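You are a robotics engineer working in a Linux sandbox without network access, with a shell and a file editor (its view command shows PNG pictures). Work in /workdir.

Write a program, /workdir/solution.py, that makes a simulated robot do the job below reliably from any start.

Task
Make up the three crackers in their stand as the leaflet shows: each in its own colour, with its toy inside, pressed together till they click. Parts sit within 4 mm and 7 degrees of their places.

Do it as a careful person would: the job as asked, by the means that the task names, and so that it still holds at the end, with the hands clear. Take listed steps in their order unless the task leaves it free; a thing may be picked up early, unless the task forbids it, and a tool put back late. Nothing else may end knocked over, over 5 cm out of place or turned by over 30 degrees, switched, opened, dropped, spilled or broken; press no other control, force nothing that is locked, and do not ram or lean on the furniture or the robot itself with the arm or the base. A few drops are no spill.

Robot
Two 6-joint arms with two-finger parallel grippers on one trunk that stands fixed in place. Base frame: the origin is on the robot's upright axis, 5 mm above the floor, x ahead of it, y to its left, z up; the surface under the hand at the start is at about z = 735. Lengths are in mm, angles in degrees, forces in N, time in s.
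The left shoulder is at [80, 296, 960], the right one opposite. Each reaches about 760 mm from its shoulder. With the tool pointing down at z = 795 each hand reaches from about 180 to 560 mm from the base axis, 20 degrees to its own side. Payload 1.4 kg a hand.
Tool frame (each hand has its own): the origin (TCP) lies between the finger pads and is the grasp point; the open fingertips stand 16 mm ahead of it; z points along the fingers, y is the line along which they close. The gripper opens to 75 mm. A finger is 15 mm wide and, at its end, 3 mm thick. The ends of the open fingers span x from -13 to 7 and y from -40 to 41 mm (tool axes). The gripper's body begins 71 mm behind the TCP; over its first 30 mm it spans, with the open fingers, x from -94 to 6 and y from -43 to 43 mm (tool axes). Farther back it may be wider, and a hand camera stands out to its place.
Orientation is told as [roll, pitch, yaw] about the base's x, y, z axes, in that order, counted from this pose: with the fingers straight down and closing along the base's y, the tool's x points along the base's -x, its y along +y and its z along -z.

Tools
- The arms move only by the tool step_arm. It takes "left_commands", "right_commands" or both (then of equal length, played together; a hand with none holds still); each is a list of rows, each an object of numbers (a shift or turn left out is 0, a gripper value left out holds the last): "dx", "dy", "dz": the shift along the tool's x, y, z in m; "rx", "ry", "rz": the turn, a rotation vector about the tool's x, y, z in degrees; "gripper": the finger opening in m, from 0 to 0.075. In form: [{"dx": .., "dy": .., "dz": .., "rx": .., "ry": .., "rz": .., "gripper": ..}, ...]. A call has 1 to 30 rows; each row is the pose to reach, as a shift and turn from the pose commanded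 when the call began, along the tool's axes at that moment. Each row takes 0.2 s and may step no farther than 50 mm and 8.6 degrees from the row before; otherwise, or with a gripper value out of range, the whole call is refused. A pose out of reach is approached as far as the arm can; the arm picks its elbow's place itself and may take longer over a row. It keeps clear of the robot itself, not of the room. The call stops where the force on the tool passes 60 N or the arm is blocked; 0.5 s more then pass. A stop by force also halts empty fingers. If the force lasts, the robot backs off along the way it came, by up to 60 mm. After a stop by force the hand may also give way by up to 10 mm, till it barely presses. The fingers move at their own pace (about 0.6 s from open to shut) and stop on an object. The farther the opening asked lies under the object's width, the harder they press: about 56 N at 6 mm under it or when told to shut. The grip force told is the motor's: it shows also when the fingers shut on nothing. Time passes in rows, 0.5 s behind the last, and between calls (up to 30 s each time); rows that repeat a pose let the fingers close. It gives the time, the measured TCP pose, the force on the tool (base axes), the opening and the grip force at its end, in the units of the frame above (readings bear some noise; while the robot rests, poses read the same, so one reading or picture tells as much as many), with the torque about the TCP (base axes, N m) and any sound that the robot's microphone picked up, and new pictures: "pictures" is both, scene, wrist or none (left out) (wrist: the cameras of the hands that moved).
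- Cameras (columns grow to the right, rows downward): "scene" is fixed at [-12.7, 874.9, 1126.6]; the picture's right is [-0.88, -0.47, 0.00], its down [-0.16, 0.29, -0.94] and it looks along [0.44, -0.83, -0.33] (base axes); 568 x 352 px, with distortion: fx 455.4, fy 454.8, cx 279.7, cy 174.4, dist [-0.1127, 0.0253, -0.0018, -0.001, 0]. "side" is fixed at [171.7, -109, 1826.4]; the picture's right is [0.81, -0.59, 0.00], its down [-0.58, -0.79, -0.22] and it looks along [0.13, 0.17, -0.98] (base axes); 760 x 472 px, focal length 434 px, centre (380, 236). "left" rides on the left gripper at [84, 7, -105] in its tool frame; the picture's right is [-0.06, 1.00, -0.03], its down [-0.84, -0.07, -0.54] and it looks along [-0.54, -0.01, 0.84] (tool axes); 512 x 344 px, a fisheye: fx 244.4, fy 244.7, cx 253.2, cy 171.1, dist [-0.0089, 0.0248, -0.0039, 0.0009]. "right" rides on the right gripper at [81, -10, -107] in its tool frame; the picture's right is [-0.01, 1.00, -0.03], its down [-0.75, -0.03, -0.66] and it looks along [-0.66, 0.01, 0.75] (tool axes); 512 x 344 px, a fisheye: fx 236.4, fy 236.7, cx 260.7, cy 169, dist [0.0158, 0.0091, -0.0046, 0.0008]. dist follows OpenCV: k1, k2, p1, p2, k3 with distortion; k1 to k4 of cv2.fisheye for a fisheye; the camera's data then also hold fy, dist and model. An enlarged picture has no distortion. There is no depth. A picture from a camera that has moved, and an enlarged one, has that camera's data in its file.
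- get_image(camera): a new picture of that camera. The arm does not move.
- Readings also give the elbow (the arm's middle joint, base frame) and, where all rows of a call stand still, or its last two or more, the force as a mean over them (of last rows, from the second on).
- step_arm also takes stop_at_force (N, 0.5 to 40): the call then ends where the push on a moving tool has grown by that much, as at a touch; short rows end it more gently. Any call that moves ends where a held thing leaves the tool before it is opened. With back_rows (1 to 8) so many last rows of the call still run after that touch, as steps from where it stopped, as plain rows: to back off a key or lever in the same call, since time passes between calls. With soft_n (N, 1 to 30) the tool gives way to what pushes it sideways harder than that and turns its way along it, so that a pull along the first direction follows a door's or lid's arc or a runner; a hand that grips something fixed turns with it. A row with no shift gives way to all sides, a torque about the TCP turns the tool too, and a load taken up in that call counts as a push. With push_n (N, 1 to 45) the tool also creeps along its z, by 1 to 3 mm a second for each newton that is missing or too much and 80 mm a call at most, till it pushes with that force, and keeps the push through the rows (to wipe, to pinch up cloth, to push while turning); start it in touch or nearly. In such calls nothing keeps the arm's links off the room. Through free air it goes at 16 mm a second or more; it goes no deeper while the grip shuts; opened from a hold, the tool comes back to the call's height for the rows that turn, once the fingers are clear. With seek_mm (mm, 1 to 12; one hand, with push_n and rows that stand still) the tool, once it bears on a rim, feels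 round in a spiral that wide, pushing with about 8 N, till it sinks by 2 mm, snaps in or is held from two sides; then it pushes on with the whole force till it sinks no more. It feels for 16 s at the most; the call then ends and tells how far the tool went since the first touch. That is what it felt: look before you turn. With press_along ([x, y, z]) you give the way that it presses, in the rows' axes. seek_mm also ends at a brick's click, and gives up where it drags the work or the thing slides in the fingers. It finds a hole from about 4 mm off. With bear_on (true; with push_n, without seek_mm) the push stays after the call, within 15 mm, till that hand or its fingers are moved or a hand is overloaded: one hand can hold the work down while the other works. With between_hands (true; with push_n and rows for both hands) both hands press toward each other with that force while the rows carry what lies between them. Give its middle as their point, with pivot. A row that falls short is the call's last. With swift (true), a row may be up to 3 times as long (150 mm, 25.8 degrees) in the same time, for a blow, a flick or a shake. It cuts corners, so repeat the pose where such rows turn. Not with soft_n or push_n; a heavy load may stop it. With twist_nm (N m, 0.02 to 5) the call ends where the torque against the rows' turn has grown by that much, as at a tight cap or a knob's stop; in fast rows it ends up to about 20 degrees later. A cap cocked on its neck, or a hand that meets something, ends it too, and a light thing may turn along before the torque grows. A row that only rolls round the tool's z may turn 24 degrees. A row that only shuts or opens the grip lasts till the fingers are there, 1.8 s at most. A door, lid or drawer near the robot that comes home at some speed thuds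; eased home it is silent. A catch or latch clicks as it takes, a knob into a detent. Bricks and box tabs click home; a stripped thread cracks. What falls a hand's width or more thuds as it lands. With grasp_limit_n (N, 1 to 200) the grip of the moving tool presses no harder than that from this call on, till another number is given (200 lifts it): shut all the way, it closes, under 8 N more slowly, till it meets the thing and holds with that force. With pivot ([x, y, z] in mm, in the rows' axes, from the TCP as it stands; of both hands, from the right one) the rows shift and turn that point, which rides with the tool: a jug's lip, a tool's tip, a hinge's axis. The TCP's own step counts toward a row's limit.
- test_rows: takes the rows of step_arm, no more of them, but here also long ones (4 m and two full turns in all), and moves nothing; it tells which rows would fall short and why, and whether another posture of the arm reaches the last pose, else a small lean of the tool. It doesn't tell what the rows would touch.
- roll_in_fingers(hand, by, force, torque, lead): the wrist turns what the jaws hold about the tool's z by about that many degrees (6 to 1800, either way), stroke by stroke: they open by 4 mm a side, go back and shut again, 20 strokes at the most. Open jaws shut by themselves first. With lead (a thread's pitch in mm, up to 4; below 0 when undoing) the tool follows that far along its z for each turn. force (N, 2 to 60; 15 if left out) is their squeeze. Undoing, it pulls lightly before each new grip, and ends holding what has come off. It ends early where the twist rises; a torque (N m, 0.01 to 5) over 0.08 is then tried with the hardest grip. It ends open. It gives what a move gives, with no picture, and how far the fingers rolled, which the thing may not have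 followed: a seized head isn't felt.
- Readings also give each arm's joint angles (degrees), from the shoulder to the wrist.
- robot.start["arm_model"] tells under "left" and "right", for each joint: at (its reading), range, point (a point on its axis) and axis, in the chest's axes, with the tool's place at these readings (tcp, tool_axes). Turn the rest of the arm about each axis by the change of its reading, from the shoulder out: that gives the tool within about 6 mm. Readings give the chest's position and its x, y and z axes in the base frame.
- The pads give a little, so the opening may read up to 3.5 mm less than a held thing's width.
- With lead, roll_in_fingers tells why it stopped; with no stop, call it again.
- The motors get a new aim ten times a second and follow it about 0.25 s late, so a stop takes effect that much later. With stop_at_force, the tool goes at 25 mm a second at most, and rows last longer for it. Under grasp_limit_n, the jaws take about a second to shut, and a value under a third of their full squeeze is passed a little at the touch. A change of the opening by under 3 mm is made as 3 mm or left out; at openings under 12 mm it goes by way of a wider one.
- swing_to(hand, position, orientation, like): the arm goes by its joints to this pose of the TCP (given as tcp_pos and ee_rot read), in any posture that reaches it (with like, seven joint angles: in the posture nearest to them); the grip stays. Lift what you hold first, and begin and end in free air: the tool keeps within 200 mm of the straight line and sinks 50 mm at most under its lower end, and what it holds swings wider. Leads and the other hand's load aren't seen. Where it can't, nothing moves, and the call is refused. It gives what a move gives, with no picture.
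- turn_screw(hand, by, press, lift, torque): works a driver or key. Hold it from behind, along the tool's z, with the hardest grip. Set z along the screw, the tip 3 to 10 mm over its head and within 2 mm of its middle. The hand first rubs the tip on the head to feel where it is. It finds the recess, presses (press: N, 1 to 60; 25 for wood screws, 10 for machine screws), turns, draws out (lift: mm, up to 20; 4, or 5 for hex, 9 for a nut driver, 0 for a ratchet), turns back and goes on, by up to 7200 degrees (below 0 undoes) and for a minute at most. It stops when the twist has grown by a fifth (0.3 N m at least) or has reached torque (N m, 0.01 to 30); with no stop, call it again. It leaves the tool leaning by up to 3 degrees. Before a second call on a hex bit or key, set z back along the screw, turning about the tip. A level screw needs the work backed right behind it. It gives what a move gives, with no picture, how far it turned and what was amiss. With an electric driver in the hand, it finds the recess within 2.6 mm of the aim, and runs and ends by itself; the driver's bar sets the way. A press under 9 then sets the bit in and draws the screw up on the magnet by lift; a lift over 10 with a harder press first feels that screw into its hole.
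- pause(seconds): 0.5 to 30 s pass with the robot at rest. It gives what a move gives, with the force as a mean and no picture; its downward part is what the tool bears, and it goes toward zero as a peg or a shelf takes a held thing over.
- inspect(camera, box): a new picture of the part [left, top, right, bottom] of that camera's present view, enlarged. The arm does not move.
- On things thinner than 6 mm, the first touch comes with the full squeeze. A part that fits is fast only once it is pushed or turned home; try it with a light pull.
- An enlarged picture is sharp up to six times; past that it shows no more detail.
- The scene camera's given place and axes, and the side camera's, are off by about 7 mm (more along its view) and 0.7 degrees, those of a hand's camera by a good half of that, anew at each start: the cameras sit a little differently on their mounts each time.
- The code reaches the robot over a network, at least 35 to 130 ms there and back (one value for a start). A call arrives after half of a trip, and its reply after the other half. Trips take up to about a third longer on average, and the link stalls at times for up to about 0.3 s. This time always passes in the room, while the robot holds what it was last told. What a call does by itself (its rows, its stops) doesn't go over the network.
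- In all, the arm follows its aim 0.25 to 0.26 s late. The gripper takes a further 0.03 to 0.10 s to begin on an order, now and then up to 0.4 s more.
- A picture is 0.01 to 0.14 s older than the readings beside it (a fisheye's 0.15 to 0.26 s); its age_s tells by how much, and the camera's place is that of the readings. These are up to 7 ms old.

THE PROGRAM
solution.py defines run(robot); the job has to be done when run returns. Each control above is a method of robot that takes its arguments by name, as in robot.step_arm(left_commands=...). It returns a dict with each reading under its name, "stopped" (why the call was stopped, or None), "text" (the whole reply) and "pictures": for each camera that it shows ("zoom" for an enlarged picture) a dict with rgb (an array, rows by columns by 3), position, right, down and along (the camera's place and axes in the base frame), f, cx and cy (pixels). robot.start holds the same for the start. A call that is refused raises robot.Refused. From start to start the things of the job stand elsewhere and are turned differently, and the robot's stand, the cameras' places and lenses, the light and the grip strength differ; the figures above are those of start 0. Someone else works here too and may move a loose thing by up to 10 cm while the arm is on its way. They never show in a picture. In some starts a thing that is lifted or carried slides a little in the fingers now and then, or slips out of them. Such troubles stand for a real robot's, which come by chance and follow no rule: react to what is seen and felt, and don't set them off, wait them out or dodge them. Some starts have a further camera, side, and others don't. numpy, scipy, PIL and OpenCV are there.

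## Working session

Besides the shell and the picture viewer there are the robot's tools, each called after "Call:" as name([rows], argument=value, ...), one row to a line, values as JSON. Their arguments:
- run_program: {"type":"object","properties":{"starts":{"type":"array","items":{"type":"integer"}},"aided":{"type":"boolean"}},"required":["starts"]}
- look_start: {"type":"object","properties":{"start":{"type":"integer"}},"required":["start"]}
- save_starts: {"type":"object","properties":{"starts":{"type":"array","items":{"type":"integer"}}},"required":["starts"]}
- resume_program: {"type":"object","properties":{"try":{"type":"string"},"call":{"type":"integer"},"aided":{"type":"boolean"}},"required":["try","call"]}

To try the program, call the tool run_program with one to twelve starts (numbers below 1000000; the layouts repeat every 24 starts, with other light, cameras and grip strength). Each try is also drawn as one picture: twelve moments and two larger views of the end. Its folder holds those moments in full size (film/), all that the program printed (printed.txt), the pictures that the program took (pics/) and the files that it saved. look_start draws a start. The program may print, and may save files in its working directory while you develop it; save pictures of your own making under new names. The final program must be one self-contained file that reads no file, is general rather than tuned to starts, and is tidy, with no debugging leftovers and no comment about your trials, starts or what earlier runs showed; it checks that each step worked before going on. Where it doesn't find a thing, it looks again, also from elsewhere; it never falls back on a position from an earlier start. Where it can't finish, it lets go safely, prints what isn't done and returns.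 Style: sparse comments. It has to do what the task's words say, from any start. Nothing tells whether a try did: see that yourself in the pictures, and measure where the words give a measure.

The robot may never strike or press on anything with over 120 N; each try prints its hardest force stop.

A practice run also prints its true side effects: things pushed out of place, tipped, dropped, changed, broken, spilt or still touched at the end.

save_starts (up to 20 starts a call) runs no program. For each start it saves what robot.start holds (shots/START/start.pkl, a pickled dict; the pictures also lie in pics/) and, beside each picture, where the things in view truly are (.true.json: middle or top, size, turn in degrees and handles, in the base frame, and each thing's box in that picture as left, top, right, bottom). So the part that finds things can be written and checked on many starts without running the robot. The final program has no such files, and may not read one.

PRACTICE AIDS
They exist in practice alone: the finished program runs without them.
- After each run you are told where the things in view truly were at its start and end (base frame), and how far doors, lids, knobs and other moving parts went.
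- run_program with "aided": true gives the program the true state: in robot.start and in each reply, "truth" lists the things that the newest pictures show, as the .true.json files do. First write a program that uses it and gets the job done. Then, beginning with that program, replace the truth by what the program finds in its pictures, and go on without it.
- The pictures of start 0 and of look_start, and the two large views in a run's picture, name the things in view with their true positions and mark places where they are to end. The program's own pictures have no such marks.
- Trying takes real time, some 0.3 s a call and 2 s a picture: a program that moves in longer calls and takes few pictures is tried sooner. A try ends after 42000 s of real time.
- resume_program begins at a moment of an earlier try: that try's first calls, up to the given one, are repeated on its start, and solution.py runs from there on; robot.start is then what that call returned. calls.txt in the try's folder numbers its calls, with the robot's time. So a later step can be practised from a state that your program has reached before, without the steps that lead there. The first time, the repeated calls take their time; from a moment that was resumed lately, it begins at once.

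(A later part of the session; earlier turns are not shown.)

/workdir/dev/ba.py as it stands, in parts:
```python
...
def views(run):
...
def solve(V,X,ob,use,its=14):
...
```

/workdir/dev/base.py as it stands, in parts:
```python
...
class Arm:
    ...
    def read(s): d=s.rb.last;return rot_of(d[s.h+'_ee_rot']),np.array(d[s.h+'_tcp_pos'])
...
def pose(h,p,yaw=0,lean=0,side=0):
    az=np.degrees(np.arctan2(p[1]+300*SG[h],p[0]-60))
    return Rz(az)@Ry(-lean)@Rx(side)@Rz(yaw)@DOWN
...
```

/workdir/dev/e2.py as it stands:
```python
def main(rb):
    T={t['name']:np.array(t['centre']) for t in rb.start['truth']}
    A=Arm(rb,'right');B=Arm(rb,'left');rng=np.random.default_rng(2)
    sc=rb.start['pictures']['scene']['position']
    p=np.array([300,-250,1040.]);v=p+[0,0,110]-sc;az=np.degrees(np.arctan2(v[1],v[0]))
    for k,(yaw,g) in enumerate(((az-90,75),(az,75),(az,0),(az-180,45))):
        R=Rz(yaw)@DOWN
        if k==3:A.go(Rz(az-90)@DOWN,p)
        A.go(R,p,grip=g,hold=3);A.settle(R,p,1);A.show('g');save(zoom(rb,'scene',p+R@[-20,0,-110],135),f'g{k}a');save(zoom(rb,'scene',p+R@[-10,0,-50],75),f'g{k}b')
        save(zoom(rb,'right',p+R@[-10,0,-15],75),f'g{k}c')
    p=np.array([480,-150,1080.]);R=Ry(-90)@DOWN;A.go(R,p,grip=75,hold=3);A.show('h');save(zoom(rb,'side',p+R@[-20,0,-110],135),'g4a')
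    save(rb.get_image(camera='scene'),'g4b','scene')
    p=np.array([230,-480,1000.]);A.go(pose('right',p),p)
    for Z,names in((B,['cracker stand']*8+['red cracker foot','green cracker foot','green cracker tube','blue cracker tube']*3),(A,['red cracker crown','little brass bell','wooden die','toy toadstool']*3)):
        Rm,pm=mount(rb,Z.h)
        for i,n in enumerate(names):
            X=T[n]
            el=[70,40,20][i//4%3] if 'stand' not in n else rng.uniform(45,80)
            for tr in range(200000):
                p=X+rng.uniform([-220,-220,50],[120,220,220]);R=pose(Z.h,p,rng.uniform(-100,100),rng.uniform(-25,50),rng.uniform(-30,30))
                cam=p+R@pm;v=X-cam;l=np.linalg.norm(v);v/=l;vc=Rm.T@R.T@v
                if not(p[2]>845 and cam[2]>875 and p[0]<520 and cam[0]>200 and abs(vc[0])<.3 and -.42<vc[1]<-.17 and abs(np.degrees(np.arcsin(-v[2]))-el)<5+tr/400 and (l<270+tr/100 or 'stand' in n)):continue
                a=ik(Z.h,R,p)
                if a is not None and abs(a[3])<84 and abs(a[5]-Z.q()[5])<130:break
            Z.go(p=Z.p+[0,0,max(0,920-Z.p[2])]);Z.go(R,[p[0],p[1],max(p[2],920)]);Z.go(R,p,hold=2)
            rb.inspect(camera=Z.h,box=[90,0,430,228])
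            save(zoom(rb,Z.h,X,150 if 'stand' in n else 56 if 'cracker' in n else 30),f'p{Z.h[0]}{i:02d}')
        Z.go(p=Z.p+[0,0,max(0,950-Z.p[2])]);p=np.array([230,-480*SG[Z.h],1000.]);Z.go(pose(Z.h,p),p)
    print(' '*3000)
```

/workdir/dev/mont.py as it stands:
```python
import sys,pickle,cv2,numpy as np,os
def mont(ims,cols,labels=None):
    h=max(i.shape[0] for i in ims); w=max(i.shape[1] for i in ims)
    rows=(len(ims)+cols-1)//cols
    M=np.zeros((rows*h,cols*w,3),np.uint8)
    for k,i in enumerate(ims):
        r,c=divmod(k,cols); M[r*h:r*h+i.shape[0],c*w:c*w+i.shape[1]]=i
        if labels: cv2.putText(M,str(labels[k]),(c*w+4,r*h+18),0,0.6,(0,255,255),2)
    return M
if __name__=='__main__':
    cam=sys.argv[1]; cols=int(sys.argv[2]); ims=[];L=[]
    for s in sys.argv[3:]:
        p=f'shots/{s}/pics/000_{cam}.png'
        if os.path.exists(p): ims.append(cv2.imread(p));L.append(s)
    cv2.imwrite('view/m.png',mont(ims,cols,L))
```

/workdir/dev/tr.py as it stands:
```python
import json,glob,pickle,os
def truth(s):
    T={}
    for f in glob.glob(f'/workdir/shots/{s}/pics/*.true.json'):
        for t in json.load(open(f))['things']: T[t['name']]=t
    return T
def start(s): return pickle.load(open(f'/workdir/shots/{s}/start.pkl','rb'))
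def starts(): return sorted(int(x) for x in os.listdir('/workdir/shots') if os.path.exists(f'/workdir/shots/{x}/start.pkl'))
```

View /workdir/view/m.png

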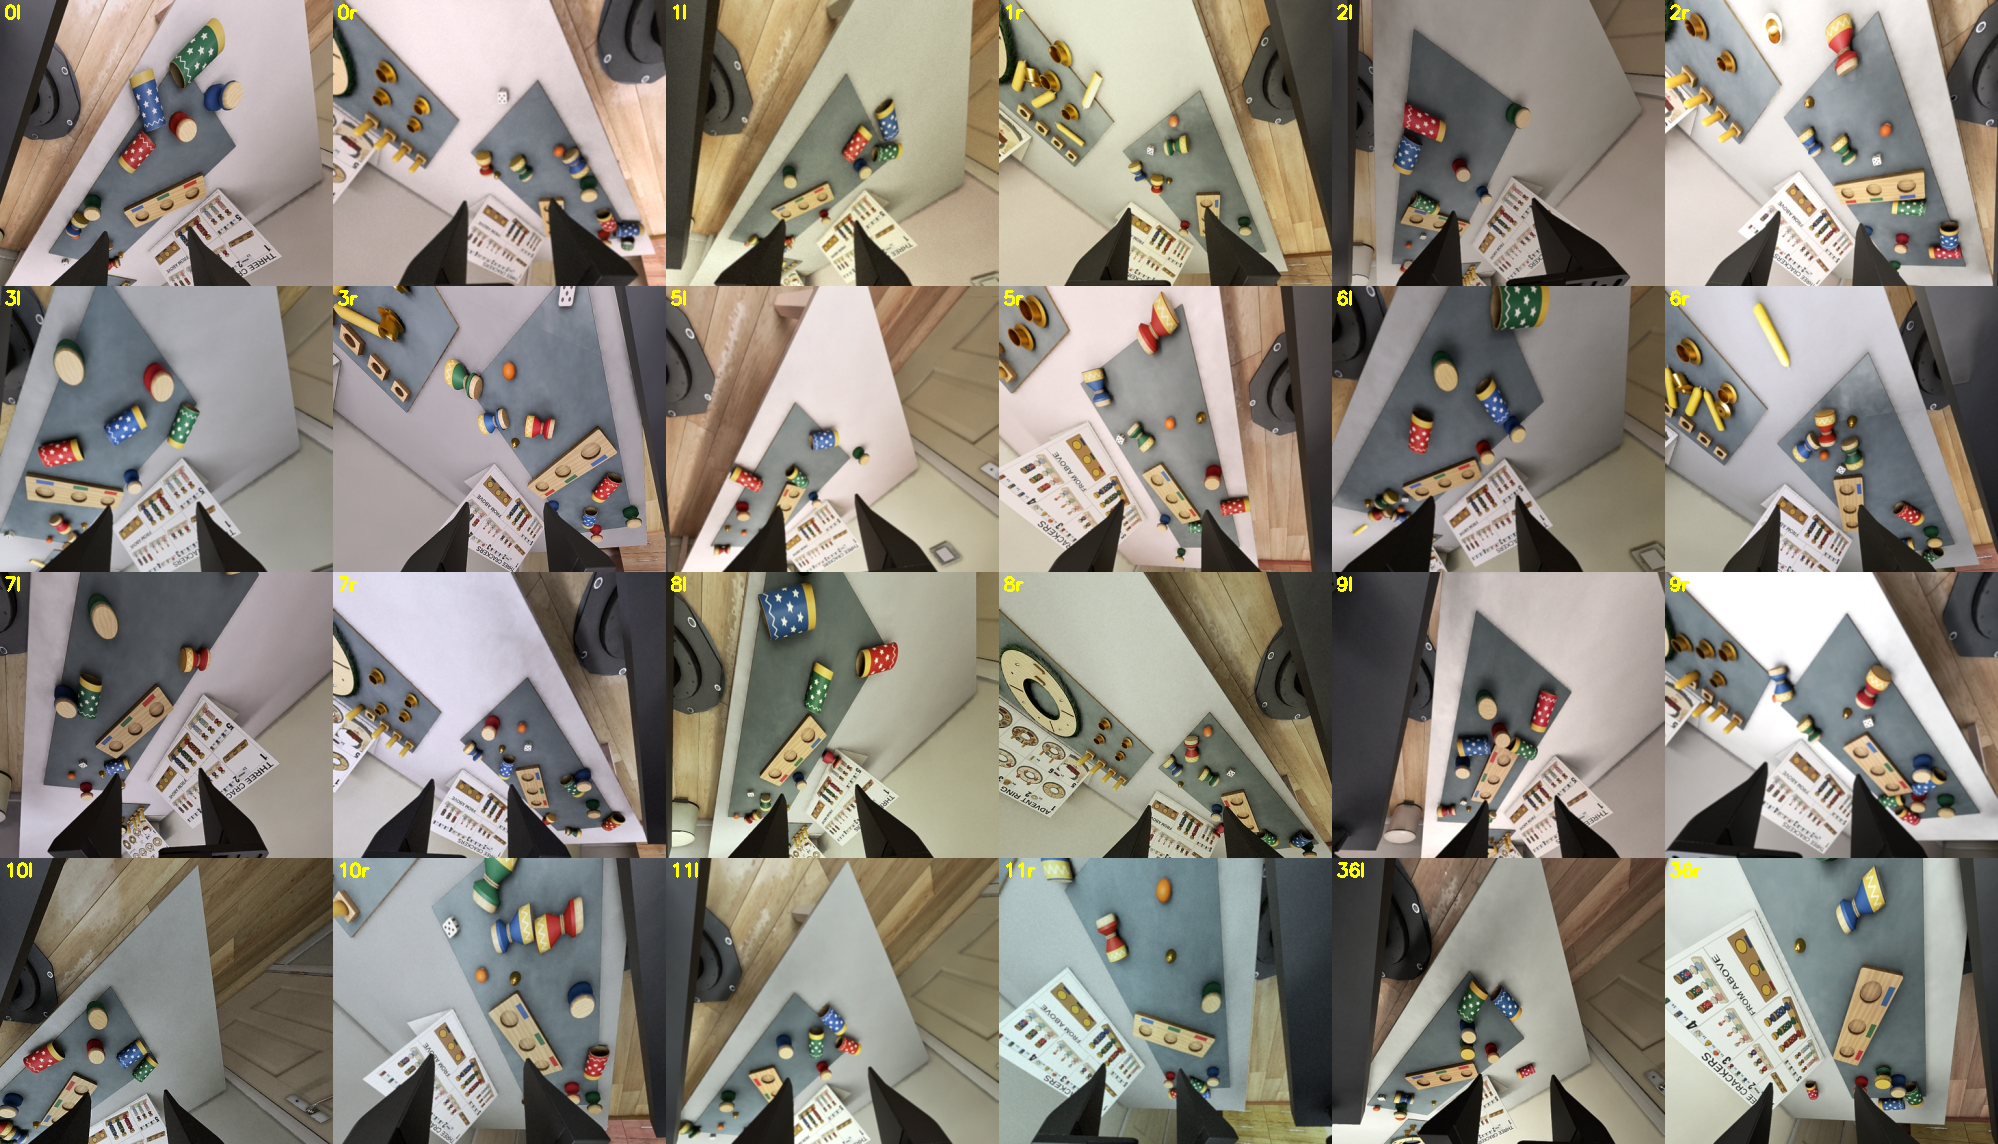

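```bash
mkdir -p /workdir/src; cd /workdir/src; cat > p1_geom.py <<'E'
"""Make up three crackers in their stand: feet, toys, tubes, crowns. Millimetres, degrees, newtons."""
import itertools

import cv2
import numpy as np
from scipy import ndimage, sparse
from scipy.optimize import least_squares
from scipy.sparse.csgraph import connected_components
from scipy.sparse.linalg import spsolve
from scipy.spatial.transform import Rotation

X, Y, Z = np.eye(3)
COLOURS = ("red", "green", "blue")
TOYS = {"red": "die", "green": "bell", "blue": "toadstool"}


# ---------------------------------------------------------------- geometry

def norm(v):
    return np.sqrt(np.einsum("...i,...i", v, v))


def unit(v):
    v = np.asarray(v, float)
    return v / np.maximum(norm(v), 1e-9)[..., None]


def turn(vector):
    vector = np.array(vector, float)
    return Rotation.from_rotvec(vector.reshape(-1, 3), degrees=True).as_matrix().reshape(vector.shape + (3,))


def spin(axis, angle):
    return turn(np.asarray(angle, float)[..., None] * axis)


def turn_of(R):
    return Rotation.from_matrix(R).as_rotvec(degrees=True)


def apply(R, v):
    return np.einsum("...ij,...j->...i", R, v)


def inverse(R):
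    return np.swapaxes(R, -1, -2)


def angle(a, b):
    return np.degrees(np.arccos(np.clip(np.sum(unit(a) * unit(b), -1), -1, 1)))


def align(a, b):
    """The shortest turn that takes direction a to b."""
    axis = np.cross(a, b)
    return spin(unit(axis if norm(axis) > 1e-9 else np.cross(a, [.6, .8, 0])), angle(a, b))


def ring(degrees):
    a = np.radians(degrees)
    return np.stack([np.cos(a), np.sin(a), np.zeros_like(a)], -1)


def heading(v):
    return np.degrees(np.arctan2(v[..., 1], v[..., 0]))


def lattice(*axes):
    return np.stack(np.meshgrid(*axes, indexing="ij"), -1).reshape(-1, len(axes)).astype(float)


# ---------------------------------------------------------------- arm kinematics

SIDE = {"left": -1, "right": 1}
DOWN = np.diag([-1., 1, -1])
TOOL = np.array([44, 0, 166.3])
LOWEST = np.array([-148, -88, 2, -88, -88, -118.])
HIGHEST = np.array([148, 118, 175, 88, 88, 118.])


def shoulder(hand):
    return np.array([60, -300 * SIDE[hand], 960.])


def chain(hand, q):
    """Tool axes, tool point, and a point on and the axis of each joint."""
    q = np.asarray(q, float)
    swing = spin(Z, q[..., 0])
    pitch = np.cumsum(q[..., 1:4] - [0, 90, 90], -1)
    upper, fore, palm = (swing @ spin(Y, pitch[..., i]) for i in range(3))
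    root = shoulder(hand) + swing @ [20, 0, 0]
    elbow = root + upper @ [0, 0, 264]
    wrist = elbow + fore @ [245, 0, 60]
    knuckle = wrist + palm @ [0, 0, -74]
    bent = palm @ DOWN @ spin(X, q[..., 4])
    R = bent @ spin(Z, q[..., 5])
    across = swing[..., 1]
    return (R, knuckle + R @ TOOL,
            np.stack([root * 0 + shoulder(hand), root, elbow, wrist, knuckle, knuckle], -2),
            np.stack([swing[..., 2], across, across, across, bent[..., 0], R[..., 2]], -2))


def joints_for(hand, R, p):
    """Joint angles for tool poses; NaN where the arm is too short."""
    v = p - R @ TOOL - shoulder(hand)
    M = inverse(spin(Z, heading(v))) @ R
    pitch = np.arctan2(M[..., 0, 2], M[..., 2, 2]) % (2 * np.pi)
    out = norm(v[..., :2]) - 20 - 74 * np.sin(pitch)
    up = v[..., 2] - 74 * np.cos(pitch)
    fore = np.hypot(245, 60)
    cosine = (out ** 2 + up ** 2 - 264 ** 2 - fore ** 2) / (2 * 264 * fore)
    bend = np.arccos(np.where(abs(cosine) < 1, cosine, np.nan))
    lift = np.arctan2(out, up) - np.arctan2(fore * np.sin(bend), 264 + fore * cosine)
    elbow = bend + np.arctan2(60, 245)
    return np.degrees(np.stack([np.radians(heading(v)), lift, elbow, pitch - lift - elbow,
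                                -np.arcsin(np.clip(M[..., 1, 2], -1, 1)),
                                np.arctan2(M[..., 1, 0], M[..., 1, 1])], -1))


# ---------------------------------------------------------------- shapes, at nominal size

class Shape:
    """A solid about its middle, z up as assembled: distance(), paint() and the curves() that can show as edges."""
    DEPTHS = np.r_[-88:-4:1.5, -4:4:.33, 4:60:2].astype(np.float32)

    def outline(self, eye):
        """Visible edge points, the direction across each edge, and the paint behind and ahead of it."""
        points, tangents = self.curves(eye)
        rays = unit(points - eye)
        before = points[:, None] + rays[:, None] * self.DEPTHS[self.DEPTHS < -.5, None]
        seen = self.distance(before).min(1) > -.12
        points, rays, across = points[seen], rays[seen], unit(np.cross(rays, tangents))[seen]
        paints = []
        for step in (-.5, .5):
            path = (points + step * across)[:, None] + rays[:, None] * self.DEPTHS[:, None]
            inside = self.distance(path) < 0
            paints.append(np.where(inside.any(1), self.paint(path[np.arange(len(path)), inside.argmax(1)]), AIR))
        keep = paints[0] != paints[1]
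        return points[keep], across[keep], paints[0][keep], paints[1][keep]


class Turned(Shape):
    """Rows of (radius, height, paint up to the next row), counter-clockwise round the section."""
    CELL = .2

    def __init__(self, rows):
        self.profile = np.array([row[:2] for row in rows], float)
        self.paints = np.array([row[2] for row in rows[:-1]])
        self.radius, self.height = self.profile.max(0)
        self.profile[:, 1] -= self.height / 2
        self.reach = np.hypot(self.radius, self.height / 2)
        self.corner = np.array([0, -self.height / 2 - 6])
        axes = np.arange(0, self.radius + 6, self.CELL), np.arange(self.corner[1], -self.corner[1], self.CELL)
        cells, size = lattice(*axes), [len(a) for a in axes]
        start, step = self.profile[:-1], np.diff(self.profile, axis=0)
        offset = cells[:, None] - start
        gaps = norm(offset - np.clip((offset * step).sum(2) / norm(step) ** 2, 0, 1)[..., None] * step)
        share = (offset[..., 1] + 1e-6) / np.where(step[:, 1], step[:, 1], 1e-12)
        inside = ((share >= 0) & (share < 1) & (offset[..., 0] < share * step[:, 0])).sum(1) % 2
        self.field = (gaps.min(1) * (1 - 2 * inside)).reshape(size).astype(np.float32)
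        self.nearest = self.paints[gaps.argmin(1)].reshape(size)
        self.normals = unit(step[:, ::-1] * [1, -1])

    def cells(self, points):
        wanted = np.stack([norm(points[..., :2]), points[..., 2] - self.corner[1]], -1) / self.CELL
        cells = np.clip(wanted, 0, np.array(self.field.shape) - 1)
        return np.moveaxis(cells, -1, 0), norm(wanted - cells) * self.CELL

    def distance(self, points):
        cells, beyond = self.cells(points)
        return ndimage.map_coordinates(self.field, cells, order=1) + beyond

    def paint(self, points):
        return self.nearest[tuple(np.round(self.cells(points)[0]).astype(int))]

    def curves(self, eye):
        points, tangents = [], []
        for r, z in self.profile:
            out = ring(np.linspace(0, 360, int(r * 60 / self.radius), endpoint=False))
            points.append(out * r + Z * z)
            tangents.append(np.cross(Z, out))
        for a, b, (nr, nz) in zip(self.profile, self.profile[1:], self.normals):
            cosine = (nr * a[0] + nz * (a[1] - eye[2])) / (nr * norm(eye[:2]) + 1e-9)
            count = int(norm(b - a) * 12 / self.radius) + 1
            section = a + (b - a) * (np.arange(count)[:, None] + .5) / count
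            for sign in (-1, 1) if abs(cosine) < 1 else ():
                basis = np.array([ring(heading(eye) + sign * np.degrees(np.arccos(cosine))), Z])
                points.append(section @ basis)
                tangents.append(np.tile(unit((b - a) @ basis), (count, 1)))
        return np.vstack(points), np.vstack(tangents)

    def skin(self, count):
        """Evenly spread surface points, their normals and paints, and the area that each stands for."""
        share = (np.arange(20)[:, None] + .5) / 20
        section = (self.profile[:-1, None] * (1 - share) + self.profile[1:, None] * share).reshape(-1, 2)
        area = np.cumsum(2 * np.pi * section[:, 0] * np.repeat(norm(np.diff(self.profile, axis=0)), 20) / 20)
        pick = np.searchsorted(area, (np.arange(count) + .5) / count * area[-1])
        out, normals = ring(np.arange(count) * 137.508), self.normals[pick // 20]
        return (out * section[pick, :1] + Z * section[pick, 1:], out * normals[:, :1] + Z * normals[:, 1:],
                self.paints[pick // 20], area[-1] / count)


def box_distance(points, half):
    d = abs(points) - half
    return norm(np.maximum(d, 0)) + np.minimum(d.max(-1), 0)


class Block(Shape):
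    """A box with rounded edges."""

    def __init__(self, size, rounding, colour):
        self.half, self.rounding, self.colour = np.array(size) / 2, rounding, colour
        self.radius, self.height, self.reach = self.half[1], size[2], norm(self.half)

    def distance(self, points):
        return box_distance(points, self.half - self.rounding) - self.rounding

    def paint(self, points):
        return np.full(len(points), self.colour)

    def curves(self, eye):
        core, points, tangents = self.half - self.rounding, [], []
        for k, signs in itertools.product(range(3), lattice([0], [-1, 1], [-1, 1])):
            axis, signs = np.eye(3)[k], np.roll(signs, k)
            count = int(8 + core[k] / 4)
            to_eye = (eye - core * signs) * (1 - axis)
            for side in (-1, 1):
                normal = unit(side * np.cross(axis, to_eye) + self.rounding * unit(to_eye))
                if (normal * signs >= 0).all():
                    points.append(core * signs + normal * self.rounding + np.linspace(-core * axis, core * axis, count))
                    tangents.append(np.tile(axis, (count, 1)))
        return np.vstack(points), np.vstack(tangents)

    def skin(self, count):
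        areas = 4 * self.half.prod() / self.half
        points, normals = [], []
        for k, sign in itertools.product(range(3), (-1, 1)):
            n = int(count * areas[k] / areas.sum() / 2) + 1
            i = np.arange(n) + .5
            points.append(np.roll(np.c_[np.full(n, sign), i / n * 1.9 - .95, i * .618 % 1 * 1.9 - .95], k, 1) * self.half)
            normals.append(np.tile(np.eye(3)[k] * sign, (n, 1)))
        points = np.vstack(points)
        return points, np.vstack(normals), self.paint(points), 2 * areas.sum() / len(points)


class Stand(Block):
    PITCH, SOCKET_Y, SOCKET_RADIUS, SOCKET_DEPTH = 85, 4, 23.3, 12
    LABEL_Y, LABEL = -29, np.array([18, 6])

    def __init__(self):
        super().__init__((260, 84, 20), 1.5, WOOD)

    def local(self, points):
        slot = np.clip(np.round(points[..., 0] / self.PITCH), -1, 1)
        return slot.astype(int), points - slot[..., None] * self.PITCH * X

    def distance(self, points):
        local = self.local(points)[1]
        socket = np.minimum(self.SOCKET_RADIUS - norm(local[..., :2] - [0, self.SOCKET_Y]),
                            local[..., 2] - self.half[2] + self.SOCKET_DEPTH)
        return np.maximum(super().distance(points), socket)

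    def paint(self, points):
        slot, local = self.local(points)
        label = (abs(local[:, :2] - [0, self.LABEL_Y]) < self.LABEL).all(1)
        return np.where(points[:, 2] < self.half[2] - .4, SHADED, np.where(label, GREEN + slot, WOOD))

    def curves(self, eye):
        points, tangents = ([a] for a in super().curves(eye))
        out = ring(np.arange(0, 360, 7.5))
        corners = np.c_[np.array([[-1, -1], [1, -1], [1, 1], [-1, 1], [-1, -1]]) * self.LABEL, np.zeros(5)]
        for x in (-self.PITCH, 0, self.PITCH):
            points.append(out * self.SOCKET_RADIUS + [x, self.SOCKET_Y, self.half[2]])
            tangents.append(np.cross(Z, out))
            for a, b in zip(corners, corners[1:]):
                points.append(np.linspace(a, b, int(norm(b - a) / 2.5) + 2)[1:-1] + [x, self.LABEL_Y, self.half[2]])
                tangents.append(np.tile(unit(b - a), (len(points[-1]), 1)))
        return np.vstack(points), np.vstack(tangents)


RED, GREEN, BLUE, GOLD, WOOD, SHADED, BRASS, ORANGE, IVORY, AIR = range(10)


def foot_shape(c):
    return Turned([(0, 0, c), (21, 0, c), (22.5, 1.5, c), (22.5, 19, c), (11, 35, SHADED), (11, 39.5, c),
                   (22.5, 52, c), (22.5, 56, c), (19.8, 56, WOOD), (19.8, 63.5, WOOD), (17.8, 66, WOOD), (0, 66)])


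def crown_shape(c):
    return Turned([(0, 0, WOOD), (17.8, 0, WOOD), (19.8, 2.5, WOOD), (19.8, 10, c), (22.5, 10, c), (22.5, 14, c),
                   (11, 26.5, SHADED), (11, 31, c), (22.5, 47, GOLD), (22.5, 64, c), (21, 66, GOLD), (0, 66)])


def tube_shape(c):
    return Turned([(20.3, 0, SHADED), (22.5, 0, c), (22.5, 71, GOLD), (22.5, 85, SHADED), (20.3, 85, SHADED), (20.3, 0)])


def toy_shape(name):
    if name == "die":
        return Block((21, 21, 21), 2, IVORY)
    if name == "bell":
        return Turned([(0, 0, BRASS), (12.5, 0, BRASS), (12.5, 2, BRASS), (9.5, 9, BRASS), (8, 18, BRASS),
                       (5, 21.5, BRASS), (2.2, 22.5, BRASS), (3.5, 26, BRASS), (0, 28)])
    return Turned([(0, 0, IVORY), (8, 0, IVORY), (9, 3, IVORY), (6.5, 14, ORANGE), (12.5, 14.5, ORANGE),
                   (12, 19, ORANGE), (7.5, 25, ORANGE), (0, 27)])


class Thing:
    """A shape, its size against the nominal one, and its pose."""

    def __init__(self, kind, colour, shape, size=1., R=None, p=None):
        self.kind, self.colour, self.shape, self.size, self.R, self.p = kind, colour, shape, size, R, p

    def __str__(self):
        return TOYS[self.colour] if self.kind == "toy" else f"{self.colour} {self.kind}".strip()

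    def at(self, R, p):
        return Thing(self.kind, self.colour, self.shape, self.size, R, np.array(p, float))

    @property
    def axis(self):
        return self.R[:, 2]

    @property
    def radius(self):
        return self.shape.radius * self.size

    @property
    def height(self):
        return self.shape.height * self.size

    @property
    def reach(self):
        return self.shape.reach * self.size

    def world(self, points):
        return self.p + np.asarray(points) @ self.R.T * self.size

    def local(self, points):
        return (points - self.p) @ self.R / self.size

    def distance(self, points):
        return self.shape.distance(self.local(points)) * self.size
E
cat > p2_fit.py <<'E'


# ---------------------------------------------------------------- pictures

# hue and its spread, least and most saturation
PAINTS = np.array([(357, 12, .35, 1), (140, 25, .28, 1), (218, 14, .35, 1), (43, 9, .42, 1), (35, 12, .2, .7),
                   (30, 16, .22, .9), (38, 12, .55, 1), (20, 8, .55, 1)])


def step_up(x):
    return .5 + .5 * np.tanh(x)


def likeness(rgb):
    """How well white-balanced colours match each paint, 0 to 1."""
    flat = np.ascontiguousarray(rgb, np.float32).reshape(-1, 1, 3)
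    hue, saturation, value = cv2.cvtColor(flat, cv2.COLOR_RGB2HSV).transpose(2, 0, 1)
    saturation = saturation * value / (value + .04)
    centre, spread, least, most = PAINTS.T.astype(np.float32)
    off = (((hue - centre + 180) % 360 - 180) / spread) ** 2
    match = step_up((saturation - least) * 14) * step_up((most - saturation) * 14 + 2) / (1 + .3 * off * off)
    ivory = step_up((.35 - saturation) * 14) * step_up((value - .15) * 20)
    return np.hstack([match, ivory, ivory * 0]).reshape(rgb.shape[:-1] + (-1,))


class Photo:
    """An undistorted picture and the pose that it was taken from."""

    def __init__(self, picture):
        self.rgb, self.f = picture["rgb"], picture["f"]
        self.centre = np.array([picture["cx"], picture["cy"]]) - .5
        self.R, self.p = camera_pose(picture)
        self.white = np.full(3, 180, np.float32)
        self.free = np.ones(self.rgb.shape[:2], bool)

    def project(self, points):
        v = (points - self.p) @ self.R
        return v[..., :2] / np.maximum(v[..., 2:], 1) * self.f + self.centre, v[..., 2]

    def rays(self, pixels):
        """Directions in the camera's axes."""
        v = (pixels - self.centre) / self.f
        return unit(np.concatenate([v, np.ones(v.shape[:-1] + (1,))], -1))

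    def lookup(self, points):
        """Rows and columns of points, and whether the picture shows them clear of the hand."""
        pixels, depth = self.project(points)
        cells = np.round(pixels).astype(int)
        kept = np.clip(cells, 2, np.array(self.free.shape[::-1]) - 3)
        index = kept[..., 1], kept[..., 0]
        return index, (kept == cells).all(-1) & (depth > 20) & self.free[index]

    def colours(self, pixels):
        return cv2.remap(self.rgb.astype(np.float32), pixels.astype(np.float32), None, cv2.INTER_LINEAR,
                         borderMode=cv2.BORDER_REPLICATE) / self.white


def camera_pose(picture):
    u, _, vt = np.linalg.svd(np.c_[picture["right"], picture["down"], picture["along"]])
    return u @ vt, np.array(picture["position"], float)


def screened(points, eye, things):
    """Which points are hidden from the eye by any of the things."""
    rays, lengths = unit(points - eye), norm(points - eye)
    hidden = np.zeros(len(points), bool)
    for thing in things:
        along = rays @ (thing.p - eye)
        near = np.flatnonzero((norm(eye + rays * along[:, None] - thing.p) < thing.reach + 1) & ~hidden)
        if len(near):
            depths = np.minimum(along[near, None] + np.arange(-thing.reach, thing.reach, 3), lengths[near, None] - 5)
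            hidden[near] = thing.distance(eye + rays[near, None] * depths[..., None]).min(1) < .8
    return hidden


def find_edges(thing, photo, span, others):
    """Search across the expected outline. Gives its points, the directions, the offsets found and their strength."""
    points, across, behind, ahead = thing.shape.outline(thing.local(photo.p))
    points, across = thing.world(points), across @ thing.R.T
    shown = photo.lookup(points)[1] & ~screened(points, photo.p, others)
    points, across, behind, ahead = points[shown], across[shown], behind[shown], ahead[shown]
    if not shown.any():
        return points, across, np.zeros(0), np.zeros(0)
    pixel = 1 / np.median(norm(photo.project(points + across)[0] - photo.project(points)[0]))
    step = max(.6 * pixel, span / 30)
    offsets = np.arange(-int(span / step) - 5, int(span / step) + 6) * step
    colours = photo.colours(photo.project(points[:, None] + across[:, None] * offsets[:, None])[0])
    slope = norm(ndimage.gaussian_filter1d(np.sqrt(colours + .01), 1.3, axis=1, order=1))
    match, rows = likeness(ndimage.uniform_filter1d(colours, 3, axis=1)), np.arange(len(points))
    a, b = match[rows, :, behind], match[rows, :, ahead]
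    plain = np.where((behind == IVORY) | (ahead == IVORY), 0, .8)[:, None]
    a, b = np.where(behind[:, None] == AIR, 1 - plain * b, a), np.where(ahead[:, None] == AIR, 1 - plain * a, b)
    low, mid, high = slope[:, 3:-5], slope[:, 4:-4], slope[:, 5:-3]
    strength = (a[:, :-8] + .03) * (b[:, 8:] + .03) * mid ** 2 / (mid ** 2 + .02 ** 2) * (mid >= low) * (mid > high)
    best = (strength * np.exp(-.7 * (offsets[4:-4] / span) ** 2)).argmax(1)
    low, mid, high = low[rows, best], mid[rows, best], high[rows, best]
    found = offsets[best + 4] + step * np.clip(.5 * (high - low) / (2 * mid - low - high + 1e-9), -.5, .5)
    return points, across, found, np.minimum(strength[rows, best] * 2, 1)


def fit(thing, photos, others=(), spans=(8, 5, 3, 1.5, 1), loose=(20, 20, 20, 20, 20, 20, 1e-3), noise=.15):
    """Refine a pose on its edges. loose: the spread allowed in place, turn and per cent of size.
    Gives the refined thing and the share of its visible outline that the pictures bear out."""
    thing, moved, prior = thing.at(thing.R, thing.p), np.zeros(7), 1 / np.square(loose)
    support = 0.
    for span in spans:
        points, across, found, strength = map(np.concatenate, zip(*(find_edges(thing, p, span, others) for p in photos)))
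        if len(points) < 20:
            return thing, 0.
        arm = points - thing.p
        J = np.c_[across, np.radians(np.cross(arm, across)), (arm * across).sum(1) / 100]
        change = np.zeros(7)
        for scale in np.geomspace(span / 2, max(span / 8, noise), 6):
            weight = strength / (1 + ((found - J @ change) / scale) ** 2) ** 1.5 / (4 * scale) ** 2
            change = np.linalg.solve(J.T @ (J * weight[:, None]) + np.diag(prior), J.T @ (weight * found) - prior * moved)
        moved += change
        thing.p, thing.R, thing.size = thing.p + change[:3], turn(change[3:6]) @ thing.R, thing.size * (1 + change[6] / 100)
        support = np.mean((abs(found - J @ change) < 3 * noise) & (strength > .2))
    return thing, support
E
cd ../dev; cat > lib.py <<'E'
import glob,sys,pickle,os,time
for _f in sorted(glob.glob('/workdir/src/p*.py')): exec(compile(open(_f).read(),_f,'exec'))
from mont import mont
np.set_printoptions(precision=2,suppress=True,linewidth=170)
def draw(ph,things,span=None,others=()):
    im=np.clip((ph.rgb/ph.white*.72)**.8*255,0,255).astype(np.uint8)[:,:,::-1].copy()
    im[~ph.free]=im[~ph.free]//2+[60,0,60]
    for t in things:
        P,N,d,w=find_edges(t,ph,span or 1,[o for o in others if o is not t])
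        for u,k in zip(ph.project(P)[0],(w>.2)&(abs(d)<.45*(span or 1))): cv2.circle(im,tuple(np.round(u).astype(int).tolist()),1,(255,255,0) if k else (255,0,255),-1)
    return im
def show(ims,cols,sc=1,labels=None,name='m'):
    if sc!=1: ims=[cv2.resize(i,None,fx=sc,fy=sc,interpolation=cv2.INTER_AREA) for i in ims]
    cv2.imwrite(f'/workdir/view/{name}.png',mont(ims,cols,labels))
E
cat > meas.py <<'E'
from lib import *
import tr
A,D,XP=pickle.load(open('cal4.pkl','rb'));T=tr.truth(4)
Zs=[v for v in A[24:] if v['box']!=[90,0,430,228]][4:]
def ph(v):
    p=Photo(v['c']);p.R,p.p=v['R'],v['p'];p.white=np.float32([160,166,146] if v['h']=='left' else [190,198,176]);return p
P=[ph(v) for v in Zs]
def th(n,sh):
    t=T[n];R=spin(Z,t['yaw'])
    return [Thing(n,'',sh,1.05,R@spin(X,s*t['tilt']),np.array(t['centre'])) for s in((1,-1) if t['tilt'] else (1,))]
sets=[('cracker stand',Stand(),P[:8]),('red cracker foot',foot_shape(RED),P[8:20:4]),('green cracker foot',foot_shape(GREEN),P[9:20:4]),('green cracker tube',tube_shape(GREEN),P[10:20:4]),('blue cracker tube',tube_shape(BLUE),P[11:20:4]),('red cracker crown',crown_shape(RED),P[20::4]),('little brass bell',toy_shape('bell'),P[21::4]),('wooden die',toy_shape('die'),P[22::4]),('toy toadstool',toy_shape('toadstool'),P[23::4])]
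if __name__=='__main__':
  ims=[]
  for n,sh,ps in sets:
    t0=time.time()
    t,s=max((fit(t,ps,spans=(14,10,6,4,3,2),loose=(20,)*6+(3,),noise=.4) for t in th(n,sh)),key=lambda a:a[1]);print(n,t.p-T[n]['centre'],t.axis,round(t.size,3),round(s,2),round(time.time()-t0,1))
    t.size=1.05
    for i,p in enumerate(ps):
        u,s=fit(t,[p],spans=(3,2,1.5,1,1));print('    ',u.p-t.p,round(angle(u.axis,t.axis),1),round(s,2))
        if i in(0,2):ims.append(draw(p,[u]))
  show(ims[:4]+ims[6:8]+ims[10:12]+ims[13:15]+ims[16:],4,.9)
E
python3 meas.py
```

```text
cracker stand [-1.55  5.1  -4.89] [-0.02  0.05  1.  ] 1.061 0.54 0.7
     [-0.14  0.65  1.59] 1.4 0.39
     [-1.04  2.27  2.93] 2.7 0.3
     [ 1.06 -0.14 -1.14] 1.1 0.32
     [-0.83 -0.27  3.16] 1.7 0.39
     [-0.44  0.63  1.31] 2.5 0.45
     [ 0.33  0.21 -0.54] 2.3 0.33
     [-0.33  1.11  0.81] 4.6 0.36
     [-0.59  1.03  0.32] 0.8 0.32
red cracker foot [-3.34  7.88 -6.21] [0. 0. 1.] 1.068 0.94 0.2
     [-3.95 -2.    1.48] 0.2 0.68
     [-2.53 -0.82  4.3 ] 0.4 0.87
     [-2.92  1.84  3.04] 0.9 0.8
green cracker foot [-3.82  4.28 -5.39] [ 0.02 -0.    1.  ] 1.062 0.86 0.2
     [-1.    4.66  5.34] 1.2 0.81
     [ 0.47 -0.88  2.03] 0.1 0.85
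     [2.52 4.3  2.76] 1.0 0.79
green cracker tube [-5.14  7.65 -5.98] [ 0.95 -0.32 -0.01] 1.052 0.75 0.4
     [-1.55  0.5   0.89] 0.3 0.8
     [ 1.18 -0.67  1.1 ] 0.6 0.86
     [-0.25  0.16  0.19] 0.4 0.81
blue cracker tube [-4.65  6.28 -4.13] [-0.99  0.14  0.01] 1.051 0.93 0.4
     [-1.94  0.77  0.87] 0.6 0.87
     [0.23 0.1  0.17] 0.4 0.87
     [-1.16  0.73  1.73] 0.6 0.88
red cracker crown [ 0.49  3.34 -2.89] [-0.93  0.38 -0.01] 1.056 0.88 0.4
     [-0.53  0.52  1.14] 0.4 0.65
     [-0.47  0.03  0.56] 0.4 0.71
     [-1.56  0.21 -0.36] 0.9 0.86
little brass bell [-0.28  2.67 -3.26] [-0.01  0.02  1.  ] 1.052 0.74 0.1
     [ 0.63 -0.48 -0.68] 2.1 0.6
     [-0.99  0.04  0.51] 4.1 0.49
     [-0.38  0.22 -0.01] 1.3 0.63
wooden die [ 0.14  3.84 -4.84] [ 0.01 -0.    1.  ] 1.036 0.93 0.1
     [ 0.29 -0.15 -0.88] 1.4 1.0
     [ 3.32 -0.15 -2.12] 9.1 1.0
     [ 2.26  3.93 -2.3 ] 0.1 0.77
toy toadstool [ 2.93  5.71 -6.7 ] [0.06 0.01 1.  ] 1.079 0.95 0.1
     [-4.82  0.44  7.88] 1.3 1.0
     [-6.72 -1.19  5.84] 0.6 0.9
     [-9.45 -1.65  3.22] 0.6 0.7
```

View /workdir/view/m.png

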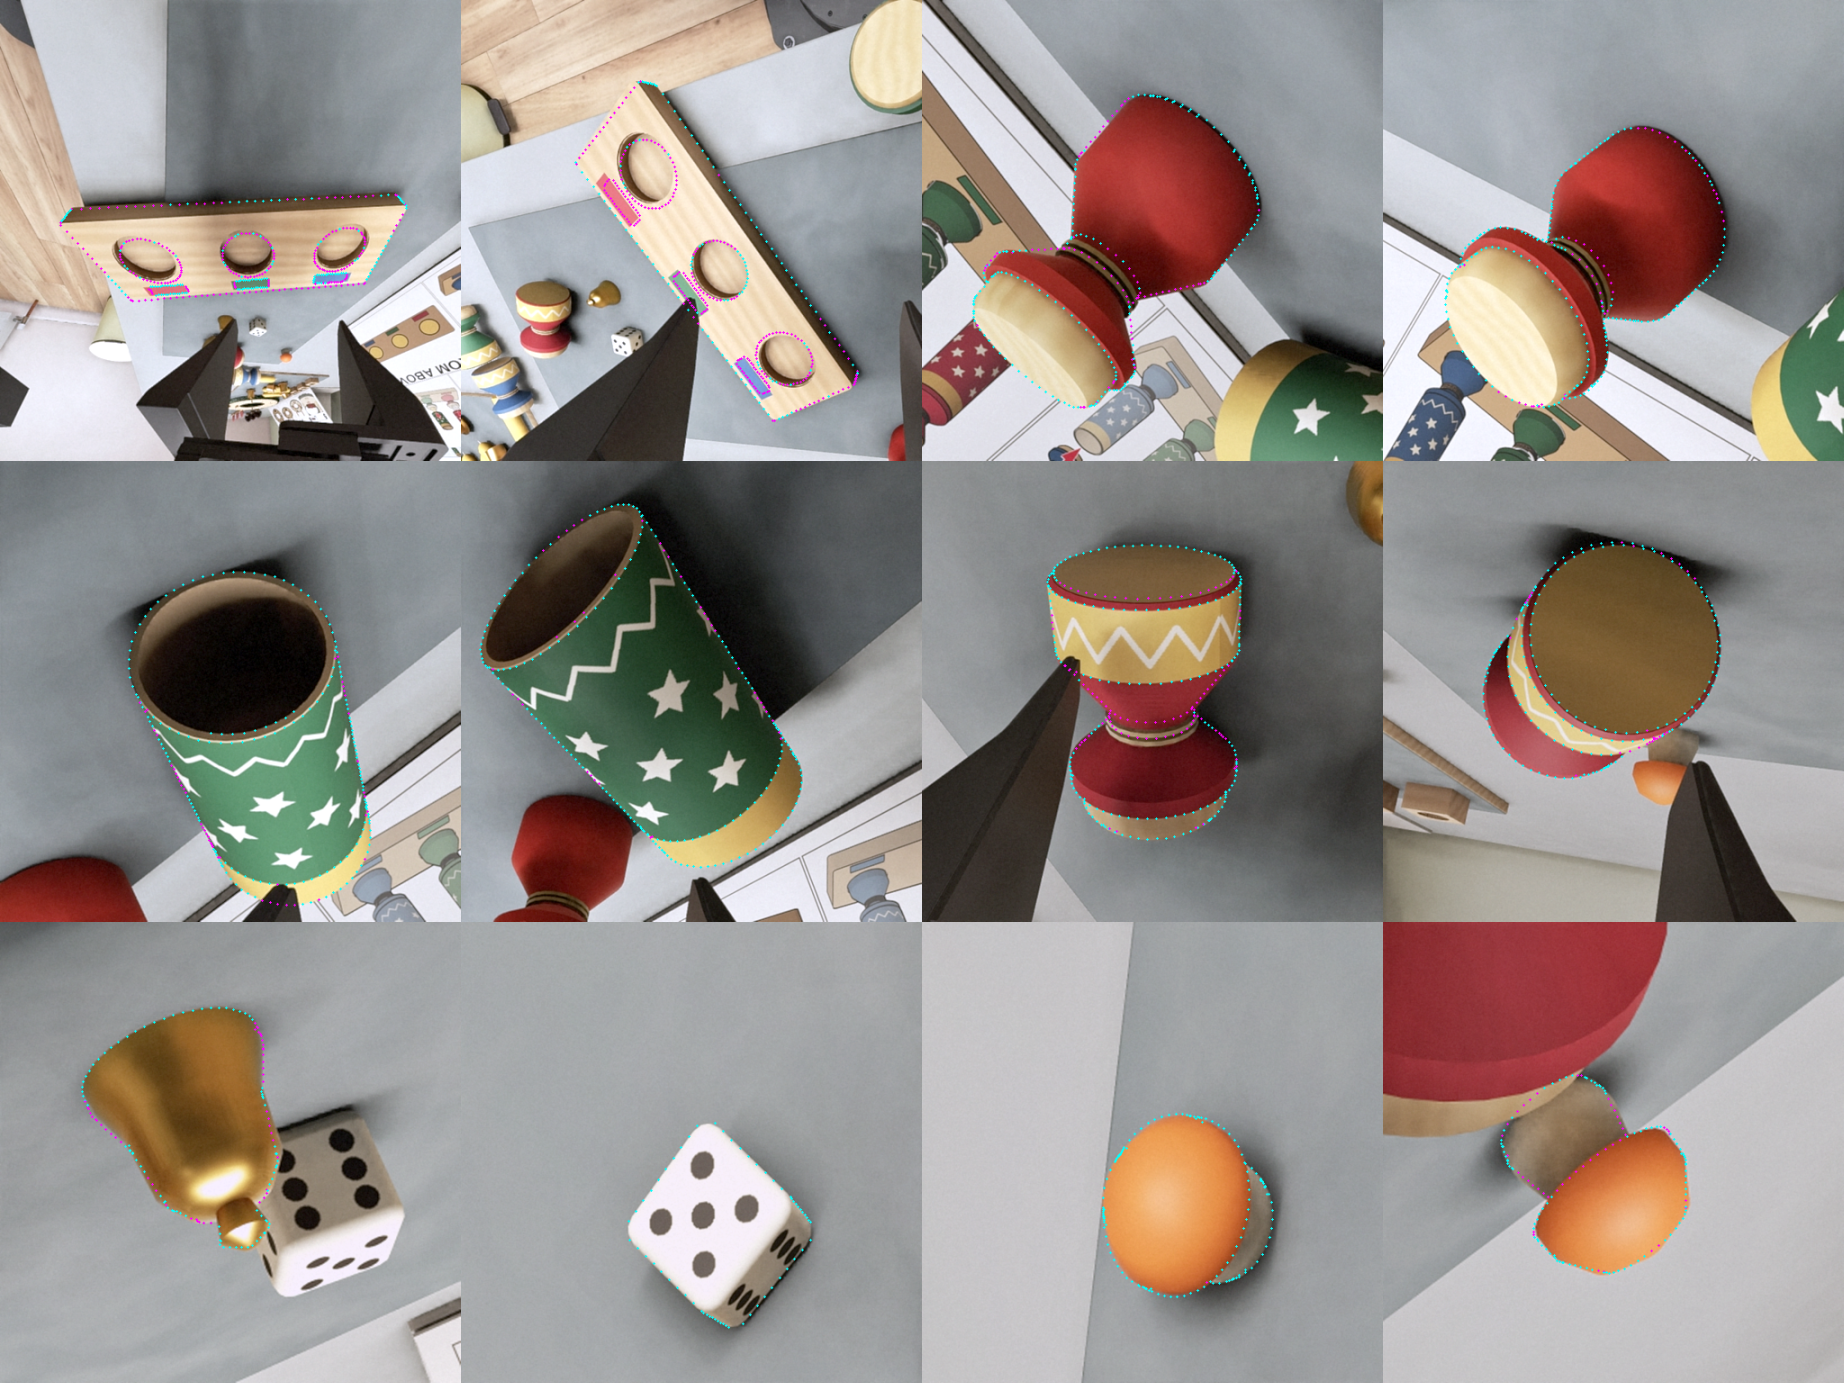

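```bash
cd /workdir/dev; cat > meas2.py <<'E'
from meas import *
def grid(im,k,x0,y0,st=10):
    for x in range(-200,200,st):
        u=int(round((x-x0)*k));v=int(round((y0-x)*k))
        o=im.copy();cv2.line(o,(u,0),(u,im.shape[0]),(255,255,0),1);cv2.line(o,(0,v),(im.shape[1],v),(255,255,0),1);im[:]=cv2.addWeighted(im,.6,o,.4,0)
        cv2.putText(im,str(x),(u+2,10),0,.35,(0,0,0),1);cv2.putText(im,str(x),(2,v-2),0,.35,(0,0,0),1)
    return im
def rect(p,o,ex,ey,x0,x1,y0,y1,k,s=1.06):
    xs=np.arange(x0,x1,1/k);ys=np.arange(y1,y0,-1/k)
    W=o+s*(xs[None,:,None]*ex+ys[:,None,None]*ey)
    return np.clip((p.colours(p.project(W)[0])*.72)**.7*255,0,255).astype(np.uint8)[:,:,::-1].copy()
if __name__=='__main__':
    R=spin(Z,32)
    cand=[ph(v) for v in A];o=np.array([397-1,-14+4,764.5])
    def q(p):
        C=o+np.array([[135,45,0],[-135,45,0],[135,-45,0],[-135,-45,0]])@R.T
        return p.lookup(C)[1].all()*(p.project(C)[0][:,1]<p.centre[1]-.1*p.f).all()*unit(p.p-o)[2]
    p=max(cand,key=q)
    a=grid(rect(p,o,R[:,0],R[:,1],-140,140,-50,50,6.5),6.5,-140,50)
    ims=[]
    for j,i in((1,0),(5,0),(6,2),(8,2)):
        n,sh,ps=sets[j]
        t,s=max((fit(t,ps,spans=(14,10,6,4,3,2),loose=(20,)*6+(3,),noise=.4) for t in th(n,sh)),key=lambda a:a[1])
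        p=ps[i];ax=t.axis if j==5 else Z;ex=unit(np.cross(ax,p.p-t.p));print(n,angle(ax,p.p-t.p));k=8 if j<6 else 16
        ims.append(grid(rect(p,t.p-ax*sh.height/2*1.06,ex,ax,-227/k,227/k,-80/k,620/k,k),k,-227/k,620/k,10 if j<6 else 5))
    b=mont(ims,4);show([a,b],1)
E
python3 meas2.py
```

```text
red cracker foot 69.4413993606333
red cracker crown 63.39503560917356
little brass bell 67.25750742605668
toy toadstool 68.50555744182884
```

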